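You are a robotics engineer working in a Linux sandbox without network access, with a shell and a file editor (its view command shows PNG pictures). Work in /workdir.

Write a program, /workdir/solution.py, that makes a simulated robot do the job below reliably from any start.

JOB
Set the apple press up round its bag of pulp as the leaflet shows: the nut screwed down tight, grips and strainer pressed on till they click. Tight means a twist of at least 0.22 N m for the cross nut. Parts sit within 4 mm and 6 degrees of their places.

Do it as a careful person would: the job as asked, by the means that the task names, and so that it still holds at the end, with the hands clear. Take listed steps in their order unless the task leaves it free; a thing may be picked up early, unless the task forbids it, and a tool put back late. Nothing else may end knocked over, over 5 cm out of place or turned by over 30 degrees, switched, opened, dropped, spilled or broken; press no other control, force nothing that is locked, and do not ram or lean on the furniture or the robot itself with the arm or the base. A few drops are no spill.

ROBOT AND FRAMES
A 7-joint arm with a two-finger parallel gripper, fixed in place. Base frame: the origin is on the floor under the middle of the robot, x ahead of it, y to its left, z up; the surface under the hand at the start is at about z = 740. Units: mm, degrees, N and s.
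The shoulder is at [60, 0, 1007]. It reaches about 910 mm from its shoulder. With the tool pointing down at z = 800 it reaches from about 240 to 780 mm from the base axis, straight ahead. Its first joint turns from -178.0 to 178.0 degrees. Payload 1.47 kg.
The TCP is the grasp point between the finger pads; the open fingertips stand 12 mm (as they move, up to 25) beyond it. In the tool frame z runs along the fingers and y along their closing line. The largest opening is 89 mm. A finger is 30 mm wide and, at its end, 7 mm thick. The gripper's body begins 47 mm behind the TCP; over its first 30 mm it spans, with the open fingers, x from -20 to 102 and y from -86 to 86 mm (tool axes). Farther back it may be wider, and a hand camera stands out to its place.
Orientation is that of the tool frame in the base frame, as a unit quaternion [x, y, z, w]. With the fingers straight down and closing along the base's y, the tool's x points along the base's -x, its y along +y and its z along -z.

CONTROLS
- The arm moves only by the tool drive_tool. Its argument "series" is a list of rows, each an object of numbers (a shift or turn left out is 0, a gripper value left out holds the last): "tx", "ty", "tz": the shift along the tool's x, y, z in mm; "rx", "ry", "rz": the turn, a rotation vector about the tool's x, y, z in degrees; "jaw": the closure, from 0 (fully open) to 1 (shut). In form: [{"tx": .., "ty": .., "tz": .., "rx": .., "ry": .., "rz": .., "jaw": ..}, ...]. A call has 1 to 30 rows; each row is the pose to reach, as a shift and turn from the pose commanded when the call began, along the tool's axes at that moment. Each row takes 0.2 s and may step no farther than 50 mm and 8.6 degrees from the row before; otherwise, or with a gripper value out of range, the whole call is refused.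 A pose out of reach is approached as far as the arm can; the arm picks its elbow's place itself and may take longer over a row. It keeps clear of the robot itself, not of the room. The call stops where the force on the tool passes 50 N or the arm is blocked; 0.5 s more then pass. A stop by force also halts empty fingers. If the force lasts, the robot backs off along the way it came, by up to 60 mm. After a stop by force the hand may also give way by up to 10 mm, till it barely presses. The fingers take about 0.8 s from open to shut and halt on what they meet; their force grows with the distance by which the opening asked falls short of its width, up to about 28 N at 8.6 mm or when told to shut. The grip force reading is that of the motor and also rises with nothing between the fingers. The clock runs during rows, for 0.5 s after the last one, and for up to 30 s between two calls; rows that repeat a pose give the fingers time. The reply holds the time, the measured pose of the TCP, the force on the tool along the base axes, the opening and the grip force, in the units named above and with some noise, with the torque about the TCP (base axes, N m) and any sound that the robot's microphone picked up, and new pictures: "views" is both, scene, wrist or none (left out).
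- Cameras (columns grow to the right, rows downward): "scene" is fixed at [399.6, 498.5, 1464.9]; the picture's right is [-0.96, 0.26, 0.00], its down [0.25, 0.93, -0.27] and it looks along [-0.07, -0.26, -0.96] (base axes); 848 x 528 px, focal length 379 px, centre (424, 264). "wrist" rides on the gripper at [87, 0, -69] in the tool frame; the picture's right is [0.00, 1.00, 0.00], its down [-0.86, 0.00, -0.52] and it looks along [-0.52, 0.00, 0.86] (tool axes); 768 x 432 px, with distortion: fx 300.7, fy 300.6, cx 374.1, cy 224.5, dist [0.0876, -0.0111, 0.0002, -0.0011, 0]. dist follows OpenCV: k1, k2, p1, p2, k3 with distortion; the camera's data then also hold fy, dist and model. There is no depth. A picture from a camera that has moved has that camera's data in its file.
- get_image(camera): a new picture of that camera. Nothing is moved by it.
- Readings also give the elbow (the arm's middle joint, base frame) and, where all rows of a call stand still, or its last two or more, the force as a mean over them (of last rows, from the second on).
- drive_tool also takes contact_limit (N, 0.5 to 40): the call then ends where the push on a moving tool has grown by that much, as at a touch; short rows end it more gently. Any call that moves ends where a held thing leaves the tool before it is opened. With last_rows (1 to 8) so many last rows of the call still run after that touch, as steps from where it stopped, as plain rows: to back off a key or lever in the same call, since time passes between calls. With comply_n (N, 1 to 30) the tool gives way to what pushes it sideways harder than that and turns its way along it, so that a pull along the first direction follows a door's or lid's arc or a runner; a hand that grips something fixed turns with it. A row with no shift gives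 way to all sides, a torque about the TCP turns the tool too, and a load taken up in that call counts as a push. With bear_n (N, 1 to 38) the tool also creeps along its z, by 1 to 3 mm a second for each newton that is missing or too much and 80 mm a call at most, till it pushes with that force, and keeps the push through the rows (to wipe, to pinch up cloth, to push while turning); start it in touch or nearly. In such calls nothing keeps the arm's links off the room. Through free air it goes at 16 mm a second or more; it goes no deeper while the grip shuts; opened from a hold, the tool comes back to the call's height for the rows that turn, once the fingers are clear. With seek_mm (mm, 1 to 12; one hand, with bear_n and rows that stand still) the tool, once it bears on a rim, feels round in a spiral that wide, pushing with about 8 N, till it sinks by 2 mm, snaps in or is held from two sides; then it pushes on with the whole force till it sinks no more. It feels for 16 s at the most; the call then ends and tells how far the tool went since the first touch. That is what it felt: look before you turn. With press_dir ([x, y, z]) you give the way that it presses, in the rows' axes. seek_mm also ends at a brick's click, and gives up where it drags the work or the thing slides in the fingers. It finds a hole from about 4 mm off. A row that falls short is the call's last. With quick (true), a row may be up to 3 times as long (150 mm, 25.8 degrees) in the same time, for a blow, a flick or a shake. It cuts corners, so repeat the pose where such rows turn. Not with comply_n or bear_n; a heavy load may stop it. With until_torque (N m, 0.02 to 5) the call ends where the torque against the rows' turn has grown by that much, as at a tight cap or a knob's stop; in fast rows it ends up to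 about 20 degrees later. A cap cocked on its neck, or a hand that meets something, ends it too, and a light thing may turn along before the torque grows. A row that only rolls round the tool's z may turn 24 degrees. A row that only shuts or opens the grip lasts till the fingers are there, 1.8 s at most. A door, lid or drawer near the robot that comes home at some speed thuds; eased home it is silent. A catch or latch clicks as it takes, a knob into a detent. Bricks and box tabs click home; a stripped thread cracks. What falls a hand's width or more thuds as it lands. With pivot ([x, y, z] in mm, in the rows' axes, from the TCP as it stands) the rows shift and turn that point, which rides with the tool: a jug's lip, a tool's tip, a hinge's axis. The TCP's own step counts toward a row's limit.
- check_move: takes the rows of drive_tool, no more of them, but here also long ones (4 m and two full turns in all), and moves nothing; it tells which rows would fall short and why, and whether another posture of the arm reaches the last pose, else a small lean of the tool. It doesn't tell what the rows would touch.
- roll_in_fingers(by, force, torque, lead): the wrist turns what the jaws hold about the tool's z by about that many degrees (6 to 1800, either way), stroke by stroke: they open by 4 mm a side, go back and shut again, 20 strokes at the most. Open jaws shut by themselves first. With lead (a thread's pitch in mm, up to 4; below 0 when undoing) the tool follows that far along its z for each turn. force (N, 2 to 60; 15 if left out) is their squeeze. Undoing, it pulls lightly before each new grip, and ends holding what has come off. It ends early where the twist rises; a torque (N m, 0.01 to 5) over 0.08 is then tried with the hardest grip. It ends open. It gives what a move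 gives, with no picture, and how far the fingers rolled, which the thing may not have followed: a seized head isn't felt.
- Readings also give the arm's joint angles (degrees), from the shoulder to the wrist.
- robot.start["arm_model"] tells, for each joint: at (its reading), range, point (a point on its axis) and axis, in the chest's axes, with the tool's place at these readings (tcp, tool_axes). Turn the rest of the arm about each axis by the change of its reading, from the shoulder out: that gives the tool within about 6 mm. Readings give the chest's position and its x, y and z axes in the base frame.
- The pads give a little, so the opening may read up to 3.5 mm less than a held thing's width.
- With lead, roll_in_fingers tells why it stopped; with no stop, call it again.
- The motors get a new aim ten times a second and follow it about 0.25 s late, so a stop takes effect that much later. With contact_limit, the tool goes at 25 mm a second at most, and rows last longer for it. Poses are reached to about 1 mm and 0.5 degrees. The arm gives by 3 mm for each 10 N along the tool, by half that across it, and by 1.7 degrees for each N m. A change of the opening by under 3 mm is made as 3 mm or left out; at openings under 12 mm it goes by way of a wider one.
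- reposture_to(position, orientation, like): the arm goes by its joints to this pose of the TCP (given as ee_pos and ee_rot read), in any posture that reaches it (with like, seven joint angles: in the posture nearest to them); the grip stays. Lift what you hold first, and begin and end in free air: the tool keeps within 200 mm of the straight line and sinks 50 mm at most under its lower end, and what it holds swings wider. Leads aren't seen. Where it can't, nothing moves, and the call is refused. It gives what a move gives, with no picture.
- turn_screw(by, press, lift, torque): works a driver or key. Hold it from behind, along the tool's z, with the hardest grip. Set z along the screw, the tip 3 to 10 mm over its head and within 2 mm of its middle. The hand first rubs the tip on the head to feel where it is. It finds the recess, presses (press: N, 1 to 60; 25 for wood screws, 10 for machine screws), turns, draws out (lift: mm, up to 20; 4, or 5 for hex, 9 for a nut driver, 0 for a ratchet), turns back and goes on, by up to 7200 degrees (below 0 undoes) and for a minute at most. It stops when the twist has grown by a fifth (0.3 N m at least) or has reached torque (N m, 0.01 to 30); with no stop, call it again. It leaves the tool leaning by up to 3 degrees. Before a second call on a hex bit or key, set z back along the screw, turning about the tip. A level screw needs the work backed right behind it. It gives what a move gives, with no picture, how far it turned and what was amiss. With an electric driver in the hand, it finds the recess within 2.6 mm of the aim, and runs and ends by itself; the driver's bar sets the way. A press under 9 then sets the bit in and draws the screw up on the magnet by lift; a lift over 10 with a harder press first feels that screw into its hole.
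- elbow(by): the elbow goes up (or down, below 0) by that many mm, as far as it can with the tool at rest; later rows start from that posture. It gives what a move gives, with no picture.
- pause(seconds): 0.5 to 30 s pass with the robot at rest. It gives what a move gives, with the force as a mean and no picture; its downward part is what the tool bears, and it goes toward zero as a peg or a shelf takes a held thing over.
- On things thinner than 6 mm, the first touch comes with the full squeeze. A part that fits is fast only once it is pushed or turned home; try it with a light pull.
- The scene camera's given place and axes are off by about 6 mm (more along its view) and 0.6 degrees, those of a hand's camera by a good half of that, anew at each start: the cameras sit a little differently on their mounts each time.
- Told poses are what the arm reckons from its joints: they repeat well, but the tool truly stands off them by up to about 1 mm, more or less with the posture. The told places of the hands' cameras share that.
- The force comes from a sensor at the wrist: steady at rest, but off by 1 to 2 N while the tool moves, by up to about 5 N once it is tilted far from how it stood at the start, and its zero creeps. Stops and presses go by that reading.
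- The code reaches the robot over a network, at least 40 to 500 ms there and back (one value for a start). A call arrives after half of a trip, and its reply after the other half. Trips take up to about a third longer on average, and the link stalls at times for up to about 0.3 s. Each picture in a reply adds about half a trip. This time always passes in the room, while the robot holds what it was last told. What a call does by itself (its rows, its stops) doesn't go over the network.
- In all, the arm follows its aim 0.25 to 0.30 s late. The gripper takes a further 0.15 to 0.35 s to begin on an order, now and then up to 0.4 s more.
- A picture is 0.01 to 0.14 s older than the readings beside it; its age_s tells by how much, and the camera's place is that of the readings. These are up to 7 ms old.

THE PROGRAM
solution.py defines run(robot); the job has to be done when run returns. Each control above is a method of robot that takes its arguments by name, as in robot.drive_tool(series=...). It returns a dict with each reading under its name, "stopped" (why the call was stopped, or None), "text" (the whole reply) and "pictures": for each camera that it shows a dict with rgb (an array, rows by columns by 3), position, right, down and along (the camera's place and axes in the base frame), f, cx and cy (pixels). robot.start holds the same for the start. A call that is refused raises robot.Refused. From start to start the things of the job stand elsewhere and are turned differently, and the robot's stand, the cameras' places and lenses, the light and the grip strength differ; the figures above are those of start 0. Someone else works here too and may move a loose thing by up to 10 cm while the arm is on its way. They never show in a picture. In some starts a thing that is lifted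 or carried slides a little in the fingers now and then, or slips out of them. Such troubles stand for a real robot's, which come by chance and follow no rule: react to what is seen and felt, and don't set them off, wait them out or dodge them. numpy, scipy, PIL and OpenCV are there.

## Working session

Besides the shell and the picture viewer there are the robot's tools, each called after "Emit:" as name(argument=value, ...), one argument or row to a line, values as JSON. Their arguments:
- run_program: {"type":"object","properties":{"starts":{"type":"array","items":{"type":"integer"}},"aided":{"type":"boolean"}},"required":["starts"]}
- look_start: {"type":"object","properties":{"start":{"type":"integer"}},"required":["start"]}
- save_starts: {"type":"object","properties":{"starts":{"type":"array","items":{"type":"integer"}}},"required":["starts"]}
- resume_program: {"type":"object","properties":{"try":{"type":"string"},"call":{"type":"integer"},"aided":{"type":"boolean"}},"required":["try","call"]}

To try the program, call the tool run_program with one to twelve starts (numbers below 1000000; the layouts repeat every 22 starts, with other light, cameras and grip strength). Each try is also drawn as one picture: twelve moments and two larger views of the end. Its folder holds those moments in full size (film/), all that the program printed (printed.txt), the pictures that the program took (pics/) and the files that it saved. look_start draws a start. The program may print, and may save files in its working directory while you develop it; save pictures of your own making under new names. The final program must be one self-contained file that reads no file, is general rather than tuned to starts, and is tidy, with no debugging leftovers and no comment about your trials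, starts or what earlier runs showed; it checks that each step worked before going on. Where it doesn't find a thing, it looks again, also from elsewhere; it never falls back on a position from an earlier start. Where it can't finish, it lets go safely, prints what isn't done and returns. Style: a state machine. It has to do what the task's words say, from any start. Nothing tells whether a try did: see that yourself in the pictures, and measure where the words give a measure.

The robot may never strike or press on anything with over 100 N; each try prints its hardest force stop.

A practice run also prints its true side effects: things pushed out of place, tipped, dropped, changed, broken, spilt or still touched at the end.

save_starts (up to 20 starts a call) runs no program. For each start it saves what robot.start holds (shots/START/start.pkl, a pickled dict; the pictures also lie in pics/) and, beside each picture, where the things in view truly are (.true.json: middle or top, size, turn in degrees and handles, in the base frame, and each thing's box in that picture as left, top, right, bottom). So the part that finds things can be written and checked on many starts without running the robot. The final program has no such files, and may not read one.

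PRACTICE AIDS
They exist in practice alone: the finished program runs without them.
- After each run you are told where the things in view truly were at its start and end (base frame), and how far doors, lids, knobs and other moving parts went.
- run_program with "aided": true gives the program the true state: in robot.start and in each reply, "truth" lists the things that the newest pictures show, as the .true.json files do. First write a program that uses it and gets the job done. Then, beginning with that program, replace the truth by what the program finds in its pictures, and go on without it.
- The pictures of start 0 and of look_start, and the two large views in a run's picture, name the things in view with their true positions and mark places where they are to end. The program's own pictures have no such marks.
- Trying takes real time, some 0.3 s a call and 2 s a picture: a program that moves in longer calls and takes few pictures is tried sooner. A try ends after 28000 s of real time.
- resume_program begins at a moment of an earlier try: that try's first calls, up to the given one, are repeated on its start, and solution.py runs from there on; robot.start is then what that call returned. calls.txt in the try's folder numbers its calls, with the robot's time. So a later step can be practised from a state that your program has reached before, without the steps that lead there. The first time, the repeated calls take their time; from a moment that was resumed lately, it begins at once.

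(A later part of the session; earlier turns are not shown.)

```bash
cd /workdir; ls; wc -l src/*.py; cat build.sh; cat dev/dbg.py; cat dev/x.py
```

```text
__pycache__
build.sh
dev
pics
runs
shots
solution.py
src
start0
tmp
  176 src/a_geometry.py
  183 src/b_parts.py
  241 src/c_pictures.py
  205 src/d_finding.py
  199 src/e_arm.py
  271 src/f_planning.py
   42 src/g_steps.py
  415 src/h_job.py
 1732 total
#!/bin/sh
cd /workdir; cat src/[a-z]_*.py "$@" > solution.py; python3 -m py_compile solution.py && wc -l solution.py


# ================= dev only
import pickle, os, time
def _fmt(v):
    if isinstance(v,(float,np.floating)): return '%.2f'%v
    if isinstance(v,np.ndarray): return '['+' '.join('%.1f'%x if np.abs(v).max()>1.001 else '%.2f'%x for x in v.ravel())+']'
    return str(v)
LOG=[];SHOTS=[];CALLS=[0]
def _out(s):
    with open('log.txt','a') as f: f.write(s+'\n')
def _log(self,*v): _out('   '+' '.join(_fmt(x) for x in v))
Job.log=_log
class Counting:
    def __init__(s,robot): s._r=robot;s.start=robot.start;s.Refused=robot.Refused;s.clock=0
    def __getattr__(s,name):
        f=getattr(s._r,name)
        def g(**k):
            CALLS[0]+=1
            try: r=f(**k)
            except s.Refused as e: _out(f'      REFUSED {name} {e}');raise
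            s.clock=r.get('clock',s.clock)
            t=r['text']
            for key in r:
                if key not in KNOWN and not key.startswith('stopped') and r[key]: _out(f'      {name}.{key}: {str(r[key])[:300]}')
            if r.get('stopped') and 'contact_limit' not in k: _out(f'      STOP {name}: '+r['stopped'])
            return r
        return g
KNOWN={"joints allow a turn about the tool's z of",'mean force','stopped','text','taken','truth','pictures','clock','ee_pos','ee_rot','wrist_force','torque','width','grasp_force','joint angles','elbow','chest position','chest axes'}
def _state(job):
    ids={id(v):k for k,v in SHAPES.items()}
    d={k:v for k,v in job.__dict__.items() if k not in('robot','arm','planner','steps')}
    return dict(d=d,left=len(job.steps),camera=job.arm.camera,aim=job.arm.aim,calls=CALLS[0])
class _P(pickle.Pickler):
    def persistent_id(s,o):
        if isinstance(o,Shape):
            for k,v in SHAPES.items():
                if v is o: return k
            if o is FEET: return 'feet'
        if isinstance(o,type) and o.__name__ in globals() and o.__module__==__name__: return 'class:'+o.__name__
class _U(pickle.Unpickler):
    def persistent_load(s,k): return globals()[k[6:]] if k.startswith('class:') else FEET if k=='feet' else SHAPES[k]
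def _dump(o,name):
    with open(name,'wb') as f: _P(f,2).dump(o)
def _load(name): return _U(open(name,'rb')).load()
def _wrap_state(name):
    f=getattr(Job,name)
    def g(self):
        _out(f'{name} #{CALLS[0]} t{self.robot.clock:.0f} w{time.time()-T0:.0f}')
        if name in SAVE_AT and self.site:
            _dump(_state(self),f'st{CALLS[0]}.pkl')
            if STOP(self,name): return None
        try: return f(self)
        except Trouble as e: _out(f'   TROUBLE {e}');raise
    setattr(Job,name,g)
_look=Arm.look
def _look2(self):
    p=_look(self);j=JOB[0]
    if j.site:
        _dump(dict(told=p.told,mount=p.camera.mount,tool=self.pose,opening=self.opening,focal=p.focal,centre=p.centre,lens=p.lens,
               rgb=cv2.imencode('.png',p.rgb.astype(np.uint8))[1],site=j.site,held=j.held,hold=j.hold,move=j.move,drift=j.drift),f'look{CALLS[0]}.pkl')
    _out(f'      look {CALLS[0]}')
    return p
Arm.look=_look2
JOB=[None];T0=time.time();SAVE_AT=('plan','screw','press_home','finish','carry','start_thread','recover')
STOP=lambda job,name:False
RESUME=None;EXTRA=None
def run(robot):
    job=JOB[0]=Job(Counting(robot))
    for n in STATES:
        if hasattr(Job,n): _wrap_state(n)
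    if RESUME:
        s=_load(RESUME[0]);job.__dict__.update(s['d']);job.steps=list(LEAFLET[len(LEAFLET)-s['left']:]);job.arm.camera=s['camera'];job.arm.aim=s['aim'];CALLS[0]=s['calls']
        job.planner=Planner(job.site,job.arm.kinematics);job.survey=getattr(job,RESUME[1])
    job.run()
    if EXTRA: EXTRA(job)
STATES='survey plan search approach grasp tip lift carry line_up lower release inspect recover finish start_thread screw press_home give_up check_all'.split()

RESUME=('/workdir/runs/011_start4/st342.pkl','plan')
```

```bash
cd /workdir; cat src/h_job.py
```

```text
# ---------------------------------------------------------------- the job

IN_HAND = np.array([2.0, 0.5, 2.0, 1.0, 3.0, 0.7])
NEAR_PRESS = np.array([2.0, 2.0, 1.0, 0.15, 0.15, 0.3])
SLIPS = [(0, 0, 0), (0, 5, 0), (0, 0, 9), (0, 0, -9), (6, 0, 0), (-6, 0, 0), (0, 0, 20), (0, 0, -20)]
HOPS = 1.3 * np.array([(0, 0), (0, 0), (1, 0), (-1, 0), (0, 1), (0, -1), (1, 1), (-1, -1), (1, -1), (-1, 1)])
ON_SPINDLE = np.array([0.7, 0.7, 1.0, 0.5, 0.5, 5.0])
WRIST_END = 160.0
WIDE = ((Edges.by_contrast, 6), (Edges.by_contrast, 4))


class Job:
    """A state machine: each state is a method that returns the next state."""
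    TRIES = 16

    def __init__(self, robot):
        self.robot, self.arm = robot, Arm(robot)
        self.site = self.planner = self.move = None
        self.steps, self.tries, self.shunned = list(LEAFLET), 0, []
        self.held = self.hold = self.grasped_at = None
        self.drift = np.eye(4)

    def run(self):
        state = self.survey
        while state:
            try:
                state = state()
            except (Trouble, self.robot.Refused) as trouble:
                print(f"{self.steps[0].kind if self.steps else 'end'}: {trouble}")
                state = self.recover if self.steps else None

    # ---- moving and looking

    def travel(self, goal, opening=None):
        """Carries the hand and what it holds over everything on the bench to a pose."""
        points = [finger_shape(0).corners, HAND.corners]
        if self.held:
            points.append(apply(self.hold, self.held.shape.corners))
        hang = max(-(np.vstack(points) @ pose[2, :3]).min() for pose in (self.arm.aim, goal))
        self.arm.travel(goal, BENCH_Z + SPINDLE_Z + 65 + hang, opening)

    def views_of(self, point, sides, distance):
        """Pictures of a point from these sides of the way to it, as far as the arm gets there."""
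        pictures, way = [], bearing(point - self.arm.kinematics.shoulder)
        for side in sides:
            views = [viewpoint(point, way + side, pitch, distance) for pitch in (31 if side == 180 else 0, 15, 40, 52)]
            for view in np.array(views)[self.arm.kinematics.solve(views)[1]][:1]:
                self.travel(view, MAX_OPENING)
                pictures.append(self.arm.look())
        return pictures

    def sweep(self, aside=0.0):
        """Pictures of the whole bench, which the scene camera tells the direction of."""
        arm, shoulder = self.arm, self.arm.kinematics.shoulder
        scene = Picture(self.robot.start["pictures"]["scene"], Camera())
        bench = scene.on_level(np.argwhere(scene.colours[::4, ::4] == BENCH)[:, ::-1] * 4, BENCH_Z) - shoulder
        ways = bearing(bench[length(bench[:, :2]) < 900].T)
        ways = (np.mean(np.percentile(ways, [2, 98])) if len(ways) > 50 else 0) + aside + np.arange(-60, 61, 30)
        pictures = []
        for way in ways if bearing(arm.pose[:3, 3] - shoulder) < ways.mean() else ways[::-1]:
            self.travel(shift(*shoulder[:2]) @ turn(z=way) @ shift(470, 0, BENCH_Z + 420) @ tool_down(180, 32), MAX_OPENING)
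            pictures.append(arm.look())
        return pictures

    def read_hold(self, picture, rounds):
        """Measures how the part sits in the fingers."""
        part, tool, others = self.held, self.arm.pose, self.seen_things(self.held)
        pads, rated = tool @ shift(z=fingertip(self.move.width) - 8), []
        for x, z, angle in SLIPS:
            guess = pads @ nudge([x, 0, z, 0, angle, 0]) @ inverse(pads) @ tool @ self.hold
            pose = fit([(part.shape, guess)], [picture], IN_HAND, pads, rounds, others) @ guess
            rated.append((support(part.shape, pose, [picture], others), pose))
            if rated[0][0] > 0.55:
                break
        rating, part.pose = max(rated, key=lambda pair: pair[0])
        self.log("hold", rating, len(rated), as_vector(inverse(pads) @ part.pose @ inverse(self.hold) @ inverse(tool) @ pads))
        if rating < 0.25:
            raise Trouble("it isn't seen in the fingers")
        self.hold = inverse(tool) @ part.pose

    def check_hold(self):
        if self.arm.opening < max(self.move.width - 5.5, 0.6):
            raise Trouble("it left the fingers")

    def seen_things(self, *but):
        """The things of the site where the latest picture of the press has them."""
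        return [(shape, self.drift @ pose) for shape, pose in self.site.things(*but)]

    def read_press(self, picture, part):
        """Measures how far the press stands from where the arm, in this posture, takes it to be."""
        frame = self.site.press.pose @ shift(z=BAG_Z)
        self.drift = fit([thing for thing in self.site.assembly if thing is not part], [picture], NEAR_PRESS, frame,
                         WIDE[1:] + FINE, [(part.shape, self.drift @ part.pose)])
        self.log("press", as_vector(inverse(frame) @ self.drift @ frame))

    def read_part(self, part, spread=LOOSE):
        """Measures a part at the press in a new picture, and tells how well the picture bears it out."""
        picture = self.arm.look()
        self.read_press(picture, part)
        others = self.seen_things(part)
        pose = refine(part.shape, self.drift @ part.pose, [picture], spread, WIDE[1:] + FINE, others)
        part.pose = inverse(self.drift) @ pose
        return support(part.shape, pose, [picture], others)

    def tool_for(self, pose):
        """The tool's pose that has the held part at this pose of the site."""
        return self.drift @ pose @ inverse(self.hold)

    def frame_of(self, step):
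        """The frame of a step's place: the press's, moved as the parts that bear this one are."""
        press = self.site.press.pose
        if step.kind == "grip":
            return next(thing.pose for thing in self.site.fitted if thing.kind == "nut")
        if step.kind != "block":
            return press
        crib = [inverse(press) @ thing.pose for thing in self.site.fitted if thing.kind in ("half plate", "block")]
        layer = crib[:len(crib) // 2 * 2][-2:]
        x, y, yaw = 0.8 * np.mean([(*pose[:2, 3], wrap(4 * bearing(pose[:2, 0])) / 4) for pose in layer], axis=0)
        return press @ shift(x, y) @ turn(z=yaw)

    def rise(self, height):
        """Goes straight up, gently at first."""
        self.arm.follow([shift(z=z) @ self.arm.aim for z in (3, 8, 16, 30, 50, 80, height) if z <= height])

    def twist(self, angle, step, **options):
        """Turns the hand clockwise about the spindle.  True if it got all the way."""
        arm, centre = self.arm, (self.arm.aim @ self.hold)[:3, 3]
        angles = np.linspace(0, angle, 1 + int(np.ceil(abs(angle) / step)))[1:]
        return arm.drive([about(centre, turn(z=-a)) @ arm.aim for a in angles], **options)

    def log(self, *values):
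        pass

    # ---- states

    def survey(self):
        arm, sweep = self.arm, self.sweep(15 * (self.tries % 3) * (-1) ** self.tries)
        view = TopView(sweep, shift(z=BENCH_Z), (-100, -700), (800, 700))
        rated = [best_fit("press", guess, sweep, []) for guess in view.guesses(SHAPES["press"], np.eye(4), 3)]
        rating, press = max(rated, key=lambda pair: pair[0], default=(0, None))
        if rating < 0.3:
            raise Trouble("the press isn't in view")
        pictures = sweep + self.views_of(apply(press.pose, 90 * UP), (180, 265, 95, 20), 370)
        press.pose = fit([press], pictures, (6, 6, 2, 0, 0, 3), press.pose, COARSE[1:] + FINE + FINE, camera=arm.camera) @ press.pose
        if rate(press, pictures, []) < 0.55:
            raise Trouble("the press isn't seen well")
        self.site = Site(press, pictures, arm.kinematics.shoulder)
        self.site.search(STOCK, pictures)
        self.planner, self.tries = Planner(self.site, arm.kinematics), 0
        self.log("survey", as_vector(press.pose), as_vector(arm.camera.mount), [k for k in STOCK if self.site.missing(k)])
        return self.plan

    def plan(self):
        if not self.steps:
            return self.finish
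        self.tries += 1
        if self.tries > self.TRIES:
            return self.give_up
        step = self.steps[0]
        parts = [thing for thing in self.site.loose if thing.kind == step.kind]
        if not parts:
            raise Trouble("it isn't in view")
        self.move = self.planner.next_move(parts, step.routes(self.frame_of(step)), self.shunned)
        if self.move is None:
            self.site.loose = [thing for thing in self.site.loose if thing not in parts]
            raise Trouble("no grasp fits")
        self.log("plan", step.kind, self.move.purpose, self.move.cost, self.move.part.centre, apply(self.move.tool, [0, 0, fingertip(self.move.width)]), self.move.tool[2, [0, 2]])
        return self.approach

    def approach(self):
        """Goes over the part and checks that it and its neighbours still lie as they were seen."""
        move, site, part = self.move, self.site, self.move.part
        grasp, before = part.pose @ move.pick, part.centre
        self.travel(shift(z=max(55, site.bench_z + 150 - grasp[2, 3])) @ grasp, move.opening)
        picture, self.drift = self.arm.look(), np.eye(4)
        if site.on_press(part):
            rating = self.read_part(part)
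        else:
            rating, seen = best_fit(part.kind, part.pose, [picture], site.things(part))
            rating, part.pose = rating * (seen.pose[:3, 2] @ part.pose[:3, 2] > 0.9), seen.pose
        self.log("seen", rating, part.centre - before)
        if rating < Site.LIKELY:
            site.loose.remove(part)
        if site.review([picture], before) or rating < Site.LIKELY:
            return self.search
        return self.grasp if length(part.centre - before) < 9 else self.plan

    def grasp(self):
        arm, move = self.arm, self.move
        self.grasped_at = self.drift @ move.part.pose @ move.pick
        arm.settle(shift(z=42) @ self.grasped_at, 0.8)
        if not arm.move(self.grasped_at, 5, contact_limit=5):
            raise Trouble("the fingers met something on the way down")
        arm.set_opening(0)
        self.log("grasp", arm.opening, move.width, as_vector(inverse(self.grasped_at) @ arm.pose), arm.force)
        if not -4.5 < arm.opening - move.width < 2.5 or arm.opening < 0.6:
            raise Trouble("the fingers didn't close on it")
        self.hold, self.drift = inverse(move.tool), np.eye(4)
        if move.purpose == TIP:
            return self.tip
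        self.held = move.part
        return self.lift

    def tip(self):
        """Rolls the nut upright, with its weight on the bench."""
        arm, move = self.arm, self.move
        aside = self.grasped_at @ inverse(move.origin @ move.tool)
        rows, last = [], arm.aim
        for pose in move.route:
            rows += arm.line(aside @ pose @ move.tool, start=last)
            last = rows[-1]
        if not arm.drive(rows + [last], contact_limit=12):
            raise Trouble("it met something as it was tipped")
        self.log("tipped", arm.opening, arm.force, arm.torque)
        self.held = move.part
        return self.release

    def lift(self):
        self.rise(110 if self.grasped_at[2, 3] < BENCH_Z + 220 else 60)
        self.log("lifted", self.arm.opening, self.arm.force, self.arm.torque)
        self.check_hold()
        self.read_hold(self.arm.look(), COARSE[1:] + FINE)
        return self.carry

    def carry(self):
        self.check_way()
        self.travel(shift(z=4) @ self.tool_for(self.move.route[0]))
        self.check_hold()
        return self.line_up

    def check_way(self):
        """Checks that the route is still open to the hand if the part has slid in the fingers."""
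        slip = as_vector(self.hold @ self.move.tool)
        if length(slip[:3]) > 3 or length(slip[3:]) > 3:
            tools = [pose @ inverse(self.hold) for pose in self.move.route]
            joints, reached = self.arm.kinematics.solve(tools)
            if not reached.all() or np.isinf(self.planner.crowding(tools, self.move.width + 8, joints[-1], [self.held])):
                raise Trouble("it has slid too far in the fingers")

    def line_up(self):
        """Takes the part along its route to just over its place, measuring on the way."""
        arm, route = self.arm, self.move.route
        for k, pose in enumerate(route[:-1]):
            if k and not arm.move(self.tool_for(pose), 5, contact_limit=5):
                raise Trouble("it met something on the way in")
            if k == 0 or pose[2, 3] < route[k - 1][2, 3] - 1:
                self.centre_on(pose)
        return self.lower

    def centre_on(self, pose):
        """Brings the held part to a pose by what the pictures show of it and of the press."""
        for _ in range(3):
            before, picture = self.tool_for(pose), self.arm.look()
            self.read_hold(picture, WIDE + FINE)
            if self.move.purpose == FIT:
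                self.held.pose = inverse(self.drift) @ self.held.pose
                self.read_press(picture, self.held)
            self.check_way()
            change = as_vector(inverse(before) @ self.tool_for(pose))
            self.arm.settle(self.tool_for(pose))
            self.check_hold()
            if length(change[:3]) < 3 and length(change[3:]) < 3:
                break

    def lower(self):
        """Lowers the part till it touches.  If that comes too early, it measures again and then feels round."""
        arm, route, step = self.arm, self.move.route, self.steps[0]
        slack = step.slack if self.move.purpose == FIT else 4.0
        for k, (x, y) in enumerate(HOPS if self.move.purpose == FIT else HOPS[:2]):
            if k == 1:
                arm.move(self.tool_for(route[-2]), 8)
                self.centre_on(route[-2])
            goal = shift(*self.site.press.pose[:3, :2] @ (x, y)) @ self.tool_for(route[-1])
            if k > 1:
                above = shift(z=arm.pose[2, 3] + 3 - goal[2, 3]) @ goal
                arm.drive([shift(z=3) @ arm.aim, above, above])
            if arm.aim[2, 3] - goal[2, 3] < slack + 5 or arm.move(shift(z=slack + 4) @ goal, 3, contact_limit=4):
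                arm.move(shift(z=-5) @ goal, 1.2, contact_limit=3)
            self.check_hold()
            self.log("lowered", k, arm.pose[2, 3] - goal[2, 3], bool(arm.stopped), arm.force, (arm.pose - goal)[:2, 3])
            if arm.pose[2, 3] - goal[2, 3] < slack:
                return self.start_thread if step.kind == "nut" and self.move.purpose == FIT else self.release
        raise Trouble("it doesn't go into its place")

    def release(self):
        arm, part = self.arm, self.held
        part.pose, self.held = inverse(self.drift) @ arm.pose @ self.hold, None
        arm.set_opening(self.move.width + 8)
        self.rise(70 if arm.aim[2, 3] < BENCH_Z + 260 else 45)
        if self.move.purpose != FIT:
            part.pose = self.site.settled(part)
            return self.plan
        return self.press_home if self.steps[0].clicks else self.inspect

    def start_thread(self):
        """Turns the nut back on the spindle as far as the wrist goes, and then onto the thread."""
        arm = self.arm
        self.twist(-WRIST_END - arm.joints[6], 8)
        self.strokes = 0
        self.stroke(2 * WRIST_END)
        return self.screw

    def stroke(self, angle):
        arm = self.arm
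        near = (inverse(self.drift @ self.site.press.pose) @ arm.pose @ self.hold)[2, 3] < NUT_Z + 3.5
        for a in [20] * int(angle // 20) if near else [angle]:
            self.twist(a, 4 if near else 8, bear_n=3, until_torque=0.3)
            arm.aim = arm.pose
            self.log('stroke', 'z', (inverse(self.drift @ self.site.press.pose) @ arm.pose @ self.hold)[2, 3], 'j7', arm.joints[6], 'F', arm.force, 'T', arm.torque, arm.opening, arm.stopped)
            if arm.stopped or arm.torque[2] > 0.4:
                self.tight = True
                break

    def screw(self):
        arm, nut = self.arm, self.move.part
        nut.pose, self.held = inverse(self.drift) @ arm.pose @ self.hold, None
        arm.set_opening(46)
        self.rise(30)
        if getattr(self, 'tight', 0):
            self.steps[0].place = shift(z=NUT_Z)
            return self.inspect
        self.twist(-180, 8)
        before = nut.pose
        rating = self.read_part(nut, ON_SPINDLE)
        self.log('nut', rating, as_vector(inverse(before) @ nut.pose), (inverse(self.site.press.pose) @ nut.pose)[:3, 3])
        nut.pose = nut.pose @ turn(z=180)
        self.hold = inverse(self.move.tool)
        grasp = self.tool_for(nut.pose)
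        arm.settle(shift(z=26) @ grasp)
        if not arm.move(grasp, 5, contact_limit=5):
            raise Trouble("the fingers met something on the way down")
        arm.set_opening(0)
        self.stroke(180)
        self.strokes += 1
        return self.screw if self.strokes < 16 else None

    def press_home(self):
        return None

    def inspect(self):
        """Checks that the part sits in its place, and goes on to the next step."""
        part, step = self.move.part, self.steps[0]
        rating = self.read_part(part)
        offset, tilt = step.miss(part, self.frame_of(step))
        self.log("placed", rating, offset, tilt, as_vector(inverse(self.move.route[-1]) @ part.pose))
        if rating < 0.3:
            self.site.loose.remove(part)
        if rating < 0.3 or offset > 3.5 or tilt > 5:
            raise Trouble("it isn't seen in its place")
        self.site.loose.remove(part)
        self.site.fitted.append(part)
        self.steps.pop(0)
        self.move, self.tries, self.shunned = None, 0, []
        return self.plan

    def recover(self):
        """Gets the hand empty and clear."""
        arm = self.arm
        self.tries += 1
        if self.tries > self.TRIES:
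            return self.give_up
        if self.site is None:
            return self.survey
        self.let_go()
        if self.move:
            self.shunned.append(self.move.tool)
        return self.search

    def let_go(self):
        """Puts what the hand holds back where it was picked, opens the fingers and goes up."""
        arm, part = self.arm, self.held
        if part and arm.opening > max(self.move.width - 5.5, 0.6):
            self.travel(shift(z=60) @ self.grasped_at)
            arm.move(self.grasped_at, 3, contact_limit=4)
            part.pose = arm.pose @ self.hold
            part.pose = self.site.settled(part)
        elif part:
            self.site.loose.remove(part)
        self.held = None
        if self.move:
            arm.set_opening(max(arm.opening + 8, self.move.width + 8))
        self.rise(30)

    def search(self):
        """Looks for what is missing, first near the last part and then all over the bench."""
        site, kind = self.site, self.steps[0].kind
        if self.move:
            around = self.move.origin[:3, 3]
            pictures = self.views_of(around, (180, 110, 250), 330)
            site.review(pictures, around)
            site.search(STOCK, pictures, around)
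            site.search([kind], pictures, around, every_side=True)
        if site.missing(kind):
            pictures = self.sweep(15 * (self.tries % 3) * (-1) ** self.tries)
            site.search(STOCK, pictures)
            site.search([kind], pictures, every_side=True)
        self.move = None
        return self.plan

    def give_up(self):
        try:
            self.let_go()
        except (Trouble, self.robot.Refused) as trouble:
            print(f"The hand couldn't be cleared: {trouble}")
        print("Not done:", ", ".join(step.kind for step in self.steps))

    def finish(self):
        self.arm.follow(self.arm.ascent(self.arm.aim, BENCH_Z + 420), MAX_OPENING)
        print("The press is set up.")


def run(robot):
    Job(robot).run()
```

```bash
cd /workdir; cat src/a_geometry.py src/b_parts.py
```

```text
"""Sets the apple press up round its bag of pulp, in the leaflet's order.

Lengths are in mm and angles in degrees; a pose is a 4 x 4 matrix in the base frame.
"""
import itertools

import cv2
import numpy as np
from scipy.spatial import ConvexHull
from scipy.spatial.transform import Rotation

BENCH_Z = 740.0
BENCH, WOOD, RED, GREEN, YELLOW, BLUE, DARK, WHITE, CLOTH, STEEL = range(10)


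class Trouble(Exception):
    """A step didn't go as it should."""


# ---------------------------------------------------------------- poses

def shift(x=0.0, y=0.0, z=0.0):
    T = np.eye(4)
    T[:3, 3] = x, y, z
    return T


def turn(x=0.0, y=0.0, z=0.0):
    """The pose of a rotation vector."""
    T = np.eye(4)
    T[:3, :3] = cv2.Rodrigues(np.radians([x, y, z]))[0]
    return T


def nudge(v):
    return shift(*v[:3]) @ turn(*v[3:6])


def about(point, motion):
    """The motion, made about this point."""
    return shift(*point) @ motion @ shift(*-np.asarray(point))


def inverse(T):
    out = np.eye(4)
    out[:3, :3] = T[:3, :3].T
    out[:3, 3] = -T[:3, :3].T @ T[:3, 3]
    return out


def apply(T, points):
    return np.asarray(points, float) @ T[:3, :3].T + T[:3, 3]


def as_vector(T):
    """The shift and rotation vector that nudge() turns into T."""
    return np.r_[T[:3, 3], Rotation.from_matrix(T[:3, :3]).as_rotvec(degrees=True)]


def length(v):
    return np.linalg.norm(v, axis=-1)


def unit(v):
    return v / np.maximum(length(v), 1e-9)[..., None]


def wrap(angle):
    return (angle + 180.0) % 360.0 - 180.0


def bearing(v):
    return np.degrees(np.arctan2(v[1], v[0]))


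def angle_between(a, b):
    return np.degrees(np.arccos(np.clip(unit(a) @ unit(b), -1, 1)))


def blend(A, B, share):
    """The pose that share of the way from A to B."""
    return A @ nudge(as_vector(inverse(A) @ B) * share)


# ---------------------------------------------------------------- shapes

def arc(radius, first=0.0, last=360.0, centre=(0.0, 0.0)):
    count = int(np.ceil(abs(last - first) / np.clip(55 / np.sqrt(radius), 5, 20)))
    a = np.radians(np.linspace(first, last, count + 1))
    return np.c_[np.cos(a), np.sin(a)] * radius + centre


def level(outline, z):
    return np.c_[outline, np.full(len(outline), float(z))]


def prism(outline, low, high):
    return np.r_[level(outline, low), level(outline, high)]


def box(xs, ys, zs):
    return np.array(list(itertools.product(xs, ys, zs)), float)


def lathe(*rings, centre=(0.0, 0.0)):
    """A convex turned body from (radius, height) pairs."""
    angles = np.radians(np.arange(0.5, 24, 1 if rings[0][0] < 20 else 0.5) * 15)
    circle = np.c_[np.cos(angles), np.sin(angles)]
    return np.vstack([level(circle * radius + centre, z) for radius, z in rings])


def sector(inner, outer, first, last, low, high):
    return prism(np.r_[arc(outer, first, last), arc(inner, first, last)[[0, -1]]], low, high)


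class Shape:
    """A rigid thing made of convex solids, each (corners, colour), and of marks on its faces,
    each (line, normal).  It knows its edges, what it hides and how far points are from it."""

    def __init__(self, solids, marks=(), step=3.0):
        hulls = [ConvexHull(corners) for corners, _ in solids]
        faces = [np.unique(hull.equations.round(5) + 0.0, axis=0) for hull in hulls]
        self.solids = [(hull.points[hull.vertices], colour) for hull, (_, colour) in zip(hulls, solids)]
        self.planes = np.vstack(faces).astype(np.float32)
        self.firsts = np.cumsum([0] + [len(f) for f in faces[:-1]])
        self.palette = sorted({colour for _, colour in solids} - {STEEL}) or [STEEL]
        self.corners = np.vstack([corners for corners, _ in self.solids])
        self.low, self.high = self.corners.min(0), self.corners.max(0)
        self.middle = (self.low + self.high) / 2
        self.radius = length(self.corners - self.middle).max()
        edges = [edge for hull, (_, colour) in zip(hulls, solids) for edge in self._edges(hull, colour)]
        edges += [(a, b, normal, normal, -1, True) for line, normal in marks for a, b in zip(line, line[1:])]
        self._sample(edges, step)

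    @staticmethod
    def _edges(hull, colour):
        for i, (triangle, neighbours) in enumerate(zip(hull.simplices, hull.neighbors)):
            for k, j in enumerate(neighbours):
                one, other = hull.equations[i, :3], hull.equations[j, :3]
                if i < j and one @ other < 0.99995:
                    a, b = hull.points[np.delete(triangle, k)]
                    yield a, b, one, other, colour, one @ other < 0.6

    def _sample(self, edges, step):
        rows = []
        for a, b, one, other, colour, sharp in edges:
            count = max(1, int(round(length(b - a) / step)))
            for share in (np.arange(count) + 0.5) / count:
                rows.append(np.r_[a + (b - a) * share, unit(b - a), one, other, colour, sharp])
        rows = np.array(rows)
        point, one, other = rows[:, 0:3], rows[:, 6:9], rows[:, 9:12]
        cosine = (one * other).sum(1, keepdims=True)
        bare = np.ones(len(rows), bool)
        for normal, away in ((one, other), (other, one)):
            bare &= self.distance(point + 0.2 * normal - 0.3 * unit(away - cosine * normal)) > 0
        rows = rows[bare]
        self.points, self.tangents = rows[:, 0:3], rows[:, 3:6]
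        self.normals = rows[:, 6:12].reshape(-1, 2, 3)
        self.colours, self.sharp = rows[:, 12].astype(int), rows[:, 13] > 0

    def distance(self, points):
        """A lower bound of each point's distance; below 0 inside."""
        height = points.astype(np.float32) @ self.planes[:, :3].T + self.planes[:, 3]
        return np.maximum.reduceat(height, self.firsts, axis=1).min(1)

    def first_hit(self, eye, points):
        """For the rays from the eye through the points: the share of the way at which each
        meets the shape (infinite if it doesn't), and the colour that it meets."""
        height = self.planes[:, :3] @ eye.astype(np.float32) + self.planes[:, 3]
        slope = (points - eye).astype(np.float32) @ self.planes[:, :3].T
        slope[slope == 0] = 1e-9
        share = -height / slope
        enter = np.maximum.reduceat(np.where(slope < 0, share, 0), self.firsts, axis=1)
        leave = np.minimum.reduceat(np.where(slope > 0, share, np.inf), self.firsts, axis=1)
        enter[enter >= leave] = np.inf
        return enter.min(1), np.array([colour for _, colour in self.solids])[enter.argmin(1)]


# ---------------------------------------------------------------- the press and its parts
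# A part's origin lies in its underside as assembled.  The press's origin is on the bench
# under the spindle, with the spout toward -x.

UP = np.array([0.0, 0.0, 1.0])
TRAY_Z, BAG_Z, SPINDLE_Z = 70.0, 150.0, 282.0
CRIB, PIN_Y, PEG_X, HUB_RADIUS, OUTLET_X, DISH_X = 37.7, 100.0, 58.0, 15.0, -138.7, -164.0


def ring(radius, z, centre=(0.0, 0.0), normal=UP):
    return level(arc(radius, centre=centre), z), normal


def press_shape():
    tray, rim = (TRAY_Z - 6, TRAY_Z), (TRAY_Z - 6, TRAY_Z + 12)
    solids = [(prism(arc(116.7), *tray), WHITE),
              (prism(arc(68), TRAY_Z, BAG_Z - 2), CLOTH),
              (prism(arc(5.8), BAG_Z - 3, SPINDLE_Z), STEEL),
              (box((-162, -110), (-25, 25), tray), WHITE),
              (box((-162, -159), (-25, 25), rim), WHITE),
              (box((-112.7, -108.7), (-33.7, 33.7), (0, 6)), DARK)]
    solids += [(sector(114, 117, a, a + 10.6, *rim), WHITE) for a in np.arange(32) * 10.5 - 168]
    marks = [ring(6.8, TRAY_Z, (OUTLET_X, 0))]
    for side, colour in ((1, GREEN), (-1, RED)):
        solids += [(box((-162, -113), (22 * side, 25 * side), rim), WHITE),
                   (box((-200, -110), (29.7 * side, 33.7 * side), (0, 6)), DARK),
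                   (prism(arc(8.5, centre=(0, PIN_Y * side)), TRAY_Z, TRAY_Z + 20), WHITE)]
        marks.append(ring(5.2, TRAY_Z + 20, (0, PIN_Y * side)))
        solids += [(sector(89.4, 100.2, a, a + 10, TRAY_Z - 1, TRAY_Z + 0.4) * [side, side, 1], colour)
                   for a in range(-60, 60, 10)]
    return Shape(solids, marks, step=5)


def feet_shape():
    return Shape([(apply(turn(z=a), corners), DARK) for a in (45, 135, 225, 315)
                  for corners in (box((112, 152), (-13, 13), (0, 10)), box((90, 128), (-8, 8), (5, 64)))], step=8)


def basket_shape(colour, lug_top):
    solids = [(sector(76.7, 84, 16.3 * k - 6.6, 16.3 * k + 6.6, 0, 105), WOOD) for k in range(-5, 6)]
    solids.append((box((71, 80), (-6.3, 6.3), (0, 105)), WOOD))
    solids += [(sector(84, 86, a, a + 11, low, low + 21), colour)
               for a in range(-88, 88, 11) for low in (15.5, 65.5)]
    marks = []
    for side in (1, -1):
        web = np.array([[4, 85.5], [22, 82.5], [6.8, 104.2], [4, 100]]) * [1, side]
        solids += [(lathe((8, lug_top - 10), (8, lug_top), centre=(0, PIN_Y * side)), colour),
                   (prism(web, lug_top - 10, lug_top), colour)]
        marks.append(ring(5.0, lug_top, (0, PIN_Y * side)))
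    return Shape(solids, marks, step=4)


def half_plate_shape():
    batten = (CRIB - 11, CRIB + 11)
    solids = [(box((7.4, 69.2), (-9, 9), (0, 13.6)), WOOD),
              (box(batten, (-55, 55), (13, 32)), WOOD),
              (box(batten, (-25.4, 25.4), (13, 36)), WOOD)]
    for side in (1, -1):
        quarter = np.r_[arc(74.4, 6.1, 89.2), [[1, 7.8]]] * [1, side]
        solids += [(prism(quarter, 0, 13.6), WOOD),
                   (np.r_[box(batten, (49.5 * side, 55 * side), (13, 34)),
                          box(batten, (51 * side, 55 * side), (13, 36))], WOOD)]
    return Shape(solids)


def block_shape():
    solids = [(box((-60, 60), (-11, 11), (4, 20)), WOOD), (box((-25.3, 25.3), (-11, 11), (0, 24)), WOOD)]
    solids += [(np.r_[box((49.4 * side, 60 * side), (-11, 11), (2, 22)),
                      box((50.8 * side, 60 * side), (-11, 11), (0, 24))], WOOD) for side in (1, -1)]
    return Shape(solids)


def nut_shape():
    bar = np.r_[box((-68.6, 68.6), (-7.6, 7.6), (9.5, 17.8)), box((-68.6, 68.6), (-6.2, 6.2), (8.1, 19.2))]
    solids, marks = [(lathe((HUB_RADIUS, 0), (HUB_RADIUS, 24)), DARK), (bar, DARK)], [ring(6.6, 24), ring(6.6, 0, normal=-UP)]
    for centre in ((-PEG_X, 0), (PEG_X, 0)):
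        solids.append((lathe((4.9, 18), (4.9, 37.8), (3.7, 39.8), centre=centre), STEEL))
        marks.append(ring(3.7, 39.9, centre))
    return Shape(solids, marks, step=2)


def dish_shape():
    def outline(x, y, radius):
        angles = np.radians([90 * corner + a for corner in range(4) for a in (0.1, 30, 60, 89.9)])
        outward = np.c_[np.cos(angles), np.sin(angles)]
        return np.sign(outward) * [x - radius, y - radius] + radius * outward
    outer, inner = outline(50, 28, 10), outline(47, 25, 7)
    walls = [np.r_[np.roll(outer, k, 0)[:2], np.roll(inner, k, 0)[:2]] for k in range(len(outer))]
    return Shape([(prism(outer, 0, 3), BLUE)] + [(prism(wall, 0, 44), BLUE) for wall in walls])


FEET = feet_shape()
RACK_HOLES, RACK_SEATS = (-55.0, 0.0, 55.0), {"pin": 4.0, "strainer": 31.0}
SHAPES = {
    "green half": basket_shape(GREEN, 76.0),
    "red half": basket_shape(RED, 86.8),
    "pin": Shape([(lathe((3.1, 0), (3.1, 80)), STEEL), (lathe((7.9, 79), (7.9, 97)), YELLOW),
                  (lathe((9.4, 96), (9.4, 100.5), (8, 102)), YELLOW)], step=2),
    "half plate": half_plate_shape(),
    "block": block_shape(),
    "thrust plate": Shape([(lathe((52, 0), (52, 7.8)), RED), (lathe((16.8, 7), (16.8, 26)), RED)],
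                          [ring(7, 26), ring(7, 0, normal=-UP)]),
    "nut": nut_shape(),
    "grip": Shape([(lathe((12, 0), (12, 36), (10.5, 41), (6, 44)), YELLOW)], [ring(5.2, 0, normal=-UP)], step=2),
    "dish": dish_shape(),
    "strainer": Shape([(lathe((6.6, 0), (6.6, 13)), STEEL), (lathe((13.8, 12), (13.8, 36.5), (8, 41)), STEEL)], step=2),
    "rack": Shape([(box((-80, 80), (-18, 18), (0, 43)), WOOD)]),
    "press": press_shape(),
}


def resting(shape, down):
    """The pose in which a shape lies on a level at z = 0, with about this side of it down."""
    hull = ConvexHull(shape.corners)
    bodies = [ConvexHull(corners) for corners, _ in shape.solids]
    weight = np.average([body.points.mean(0) for body in bodies], axis=0, weights=[body.volume for body in bodies])
    facing = hull.equations[:, :3] @ unit(np.array(down, float))
    faces = hull.equations[facing > facing.max() - 0.12]
    face = faces[np.argmax(faces[:, :3] @ (weight + unit(np.array(down, float))) + faces[:, 3])]
    pose = np.eye(4)
    pose[:3, :3] = Rotation.align_vectors([-UP], [face[:3]])[0].as_matrix()
    return shift(*-apply(pose, shape.middle)[:2], -face[3]) @ pose


# The sides on which a part may lie, the likely ones first.
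SIDES = {"green half": [-UP, UP, (1, 0, 0), (-1, 0, 0)], "red half": [-UP, UP, (1, 0, 0), (-1, 0, 0)],
         "half plate": [-UP, UP, (-1, 0, 0.5)], "block": [-UP, (0, 1, 0), (1, 0, 0)], "thrust plate": [-UP, (1, 0, 2)],
         "nut": [(0, 1, 0), -UP, UP], "grip": [(1, 0, 0), -UP, UP], "dish": [-UP, (0, 1, 0), UP],
         "pin": [(1, 0, 0)], "strainer": [(1, 0, 0), UP]}
USUAL_SIDES = {"nut": 2, "grip": 2, "pin": 0, "strainer": 0}
RESTS = {kind: [resting(SHAPES[kind], side) for side in sides] for kind, sides in SIDES.items()}
RESTS.update({kind: [np.eye(4)] for kind in ("rack", "press")})


class Thing:
    """A thing of the job and where it is; it unpacks as (shape, pose)."""

    def __init__(self, kind, pose):
        self.kind, self.shape, self.pose = kind, SHAPES[kind], pose

    def __iter__(self):
        return iter((self.shape, self.pose))

    @property
    def centre(self):
        return apply(self.pose, self.shape.middle)


# ---------------------------------------------------------------- the hand

MAX_OPENING = 89.0


def fingertip(opening):
    """How far the fingertips stand beyond the TCP."""
    return float(np.interp(opening, [0, 18, 27, 40, 54, 71, 89], [23.9, 24.8, 24.8, 23.9, 21.9, 18.1, 12]))


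HAND = Shape([(np.r_[box((-20, 30), (-48, 48), (-47,)), box((-25, 31), (-52, 52), (-75, -100)),
                     box((-38, 38), (-50, 50), (-135, -160))], WHITE),
              (box((-39, 39), (-54, 39), (-160, -205)), WHITE),
              (box((-59, -24), (-26, 26), (-82, -124)), DARK),
              (apply(shift(93, 0, -79) @ turn(y=-31), box((-15, 15), (-15, 15), (-14, 8))), DARK),
              (np.r_[box((36, 44), (-7, 7), (-120, -132)), box((80, 92), (-7, 7), (-82, -92))], DARK)], step=8)
FINGER_SHAPES = {}


def finger_shape(opening):
    opening = int(round(opening))
    if opening not in FINGER_SHAPES:
        gap, tip, solids = opening / 2, fingertip(opening), []
        for side in (1, -1):
            def span(near, far):
                return side * (gap + near), side * (gap + far)
            solids += [(box((-15, 15), span(0, 7), (tip, tip - 38)), DARK),
                       (np.r_[box((-9, 9), span(6, 11), (tip - 6, tip - 30)),
                              box((-12, 12), span(6, 19), (tip - 36, tip - 50))], DARK),
                       (np.r_[box((-15, 15), span(2, 24), (tip - 42, tip - 50)),
                              box((-15, 15), span(-8, 47 - 0.05 * opening), (tip - 68, tip - 84))], DARK)]
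        FINGER_SHAPES[opening] = Shape(solids, step=4)
    return FINGER_SHAPES[opening]
```

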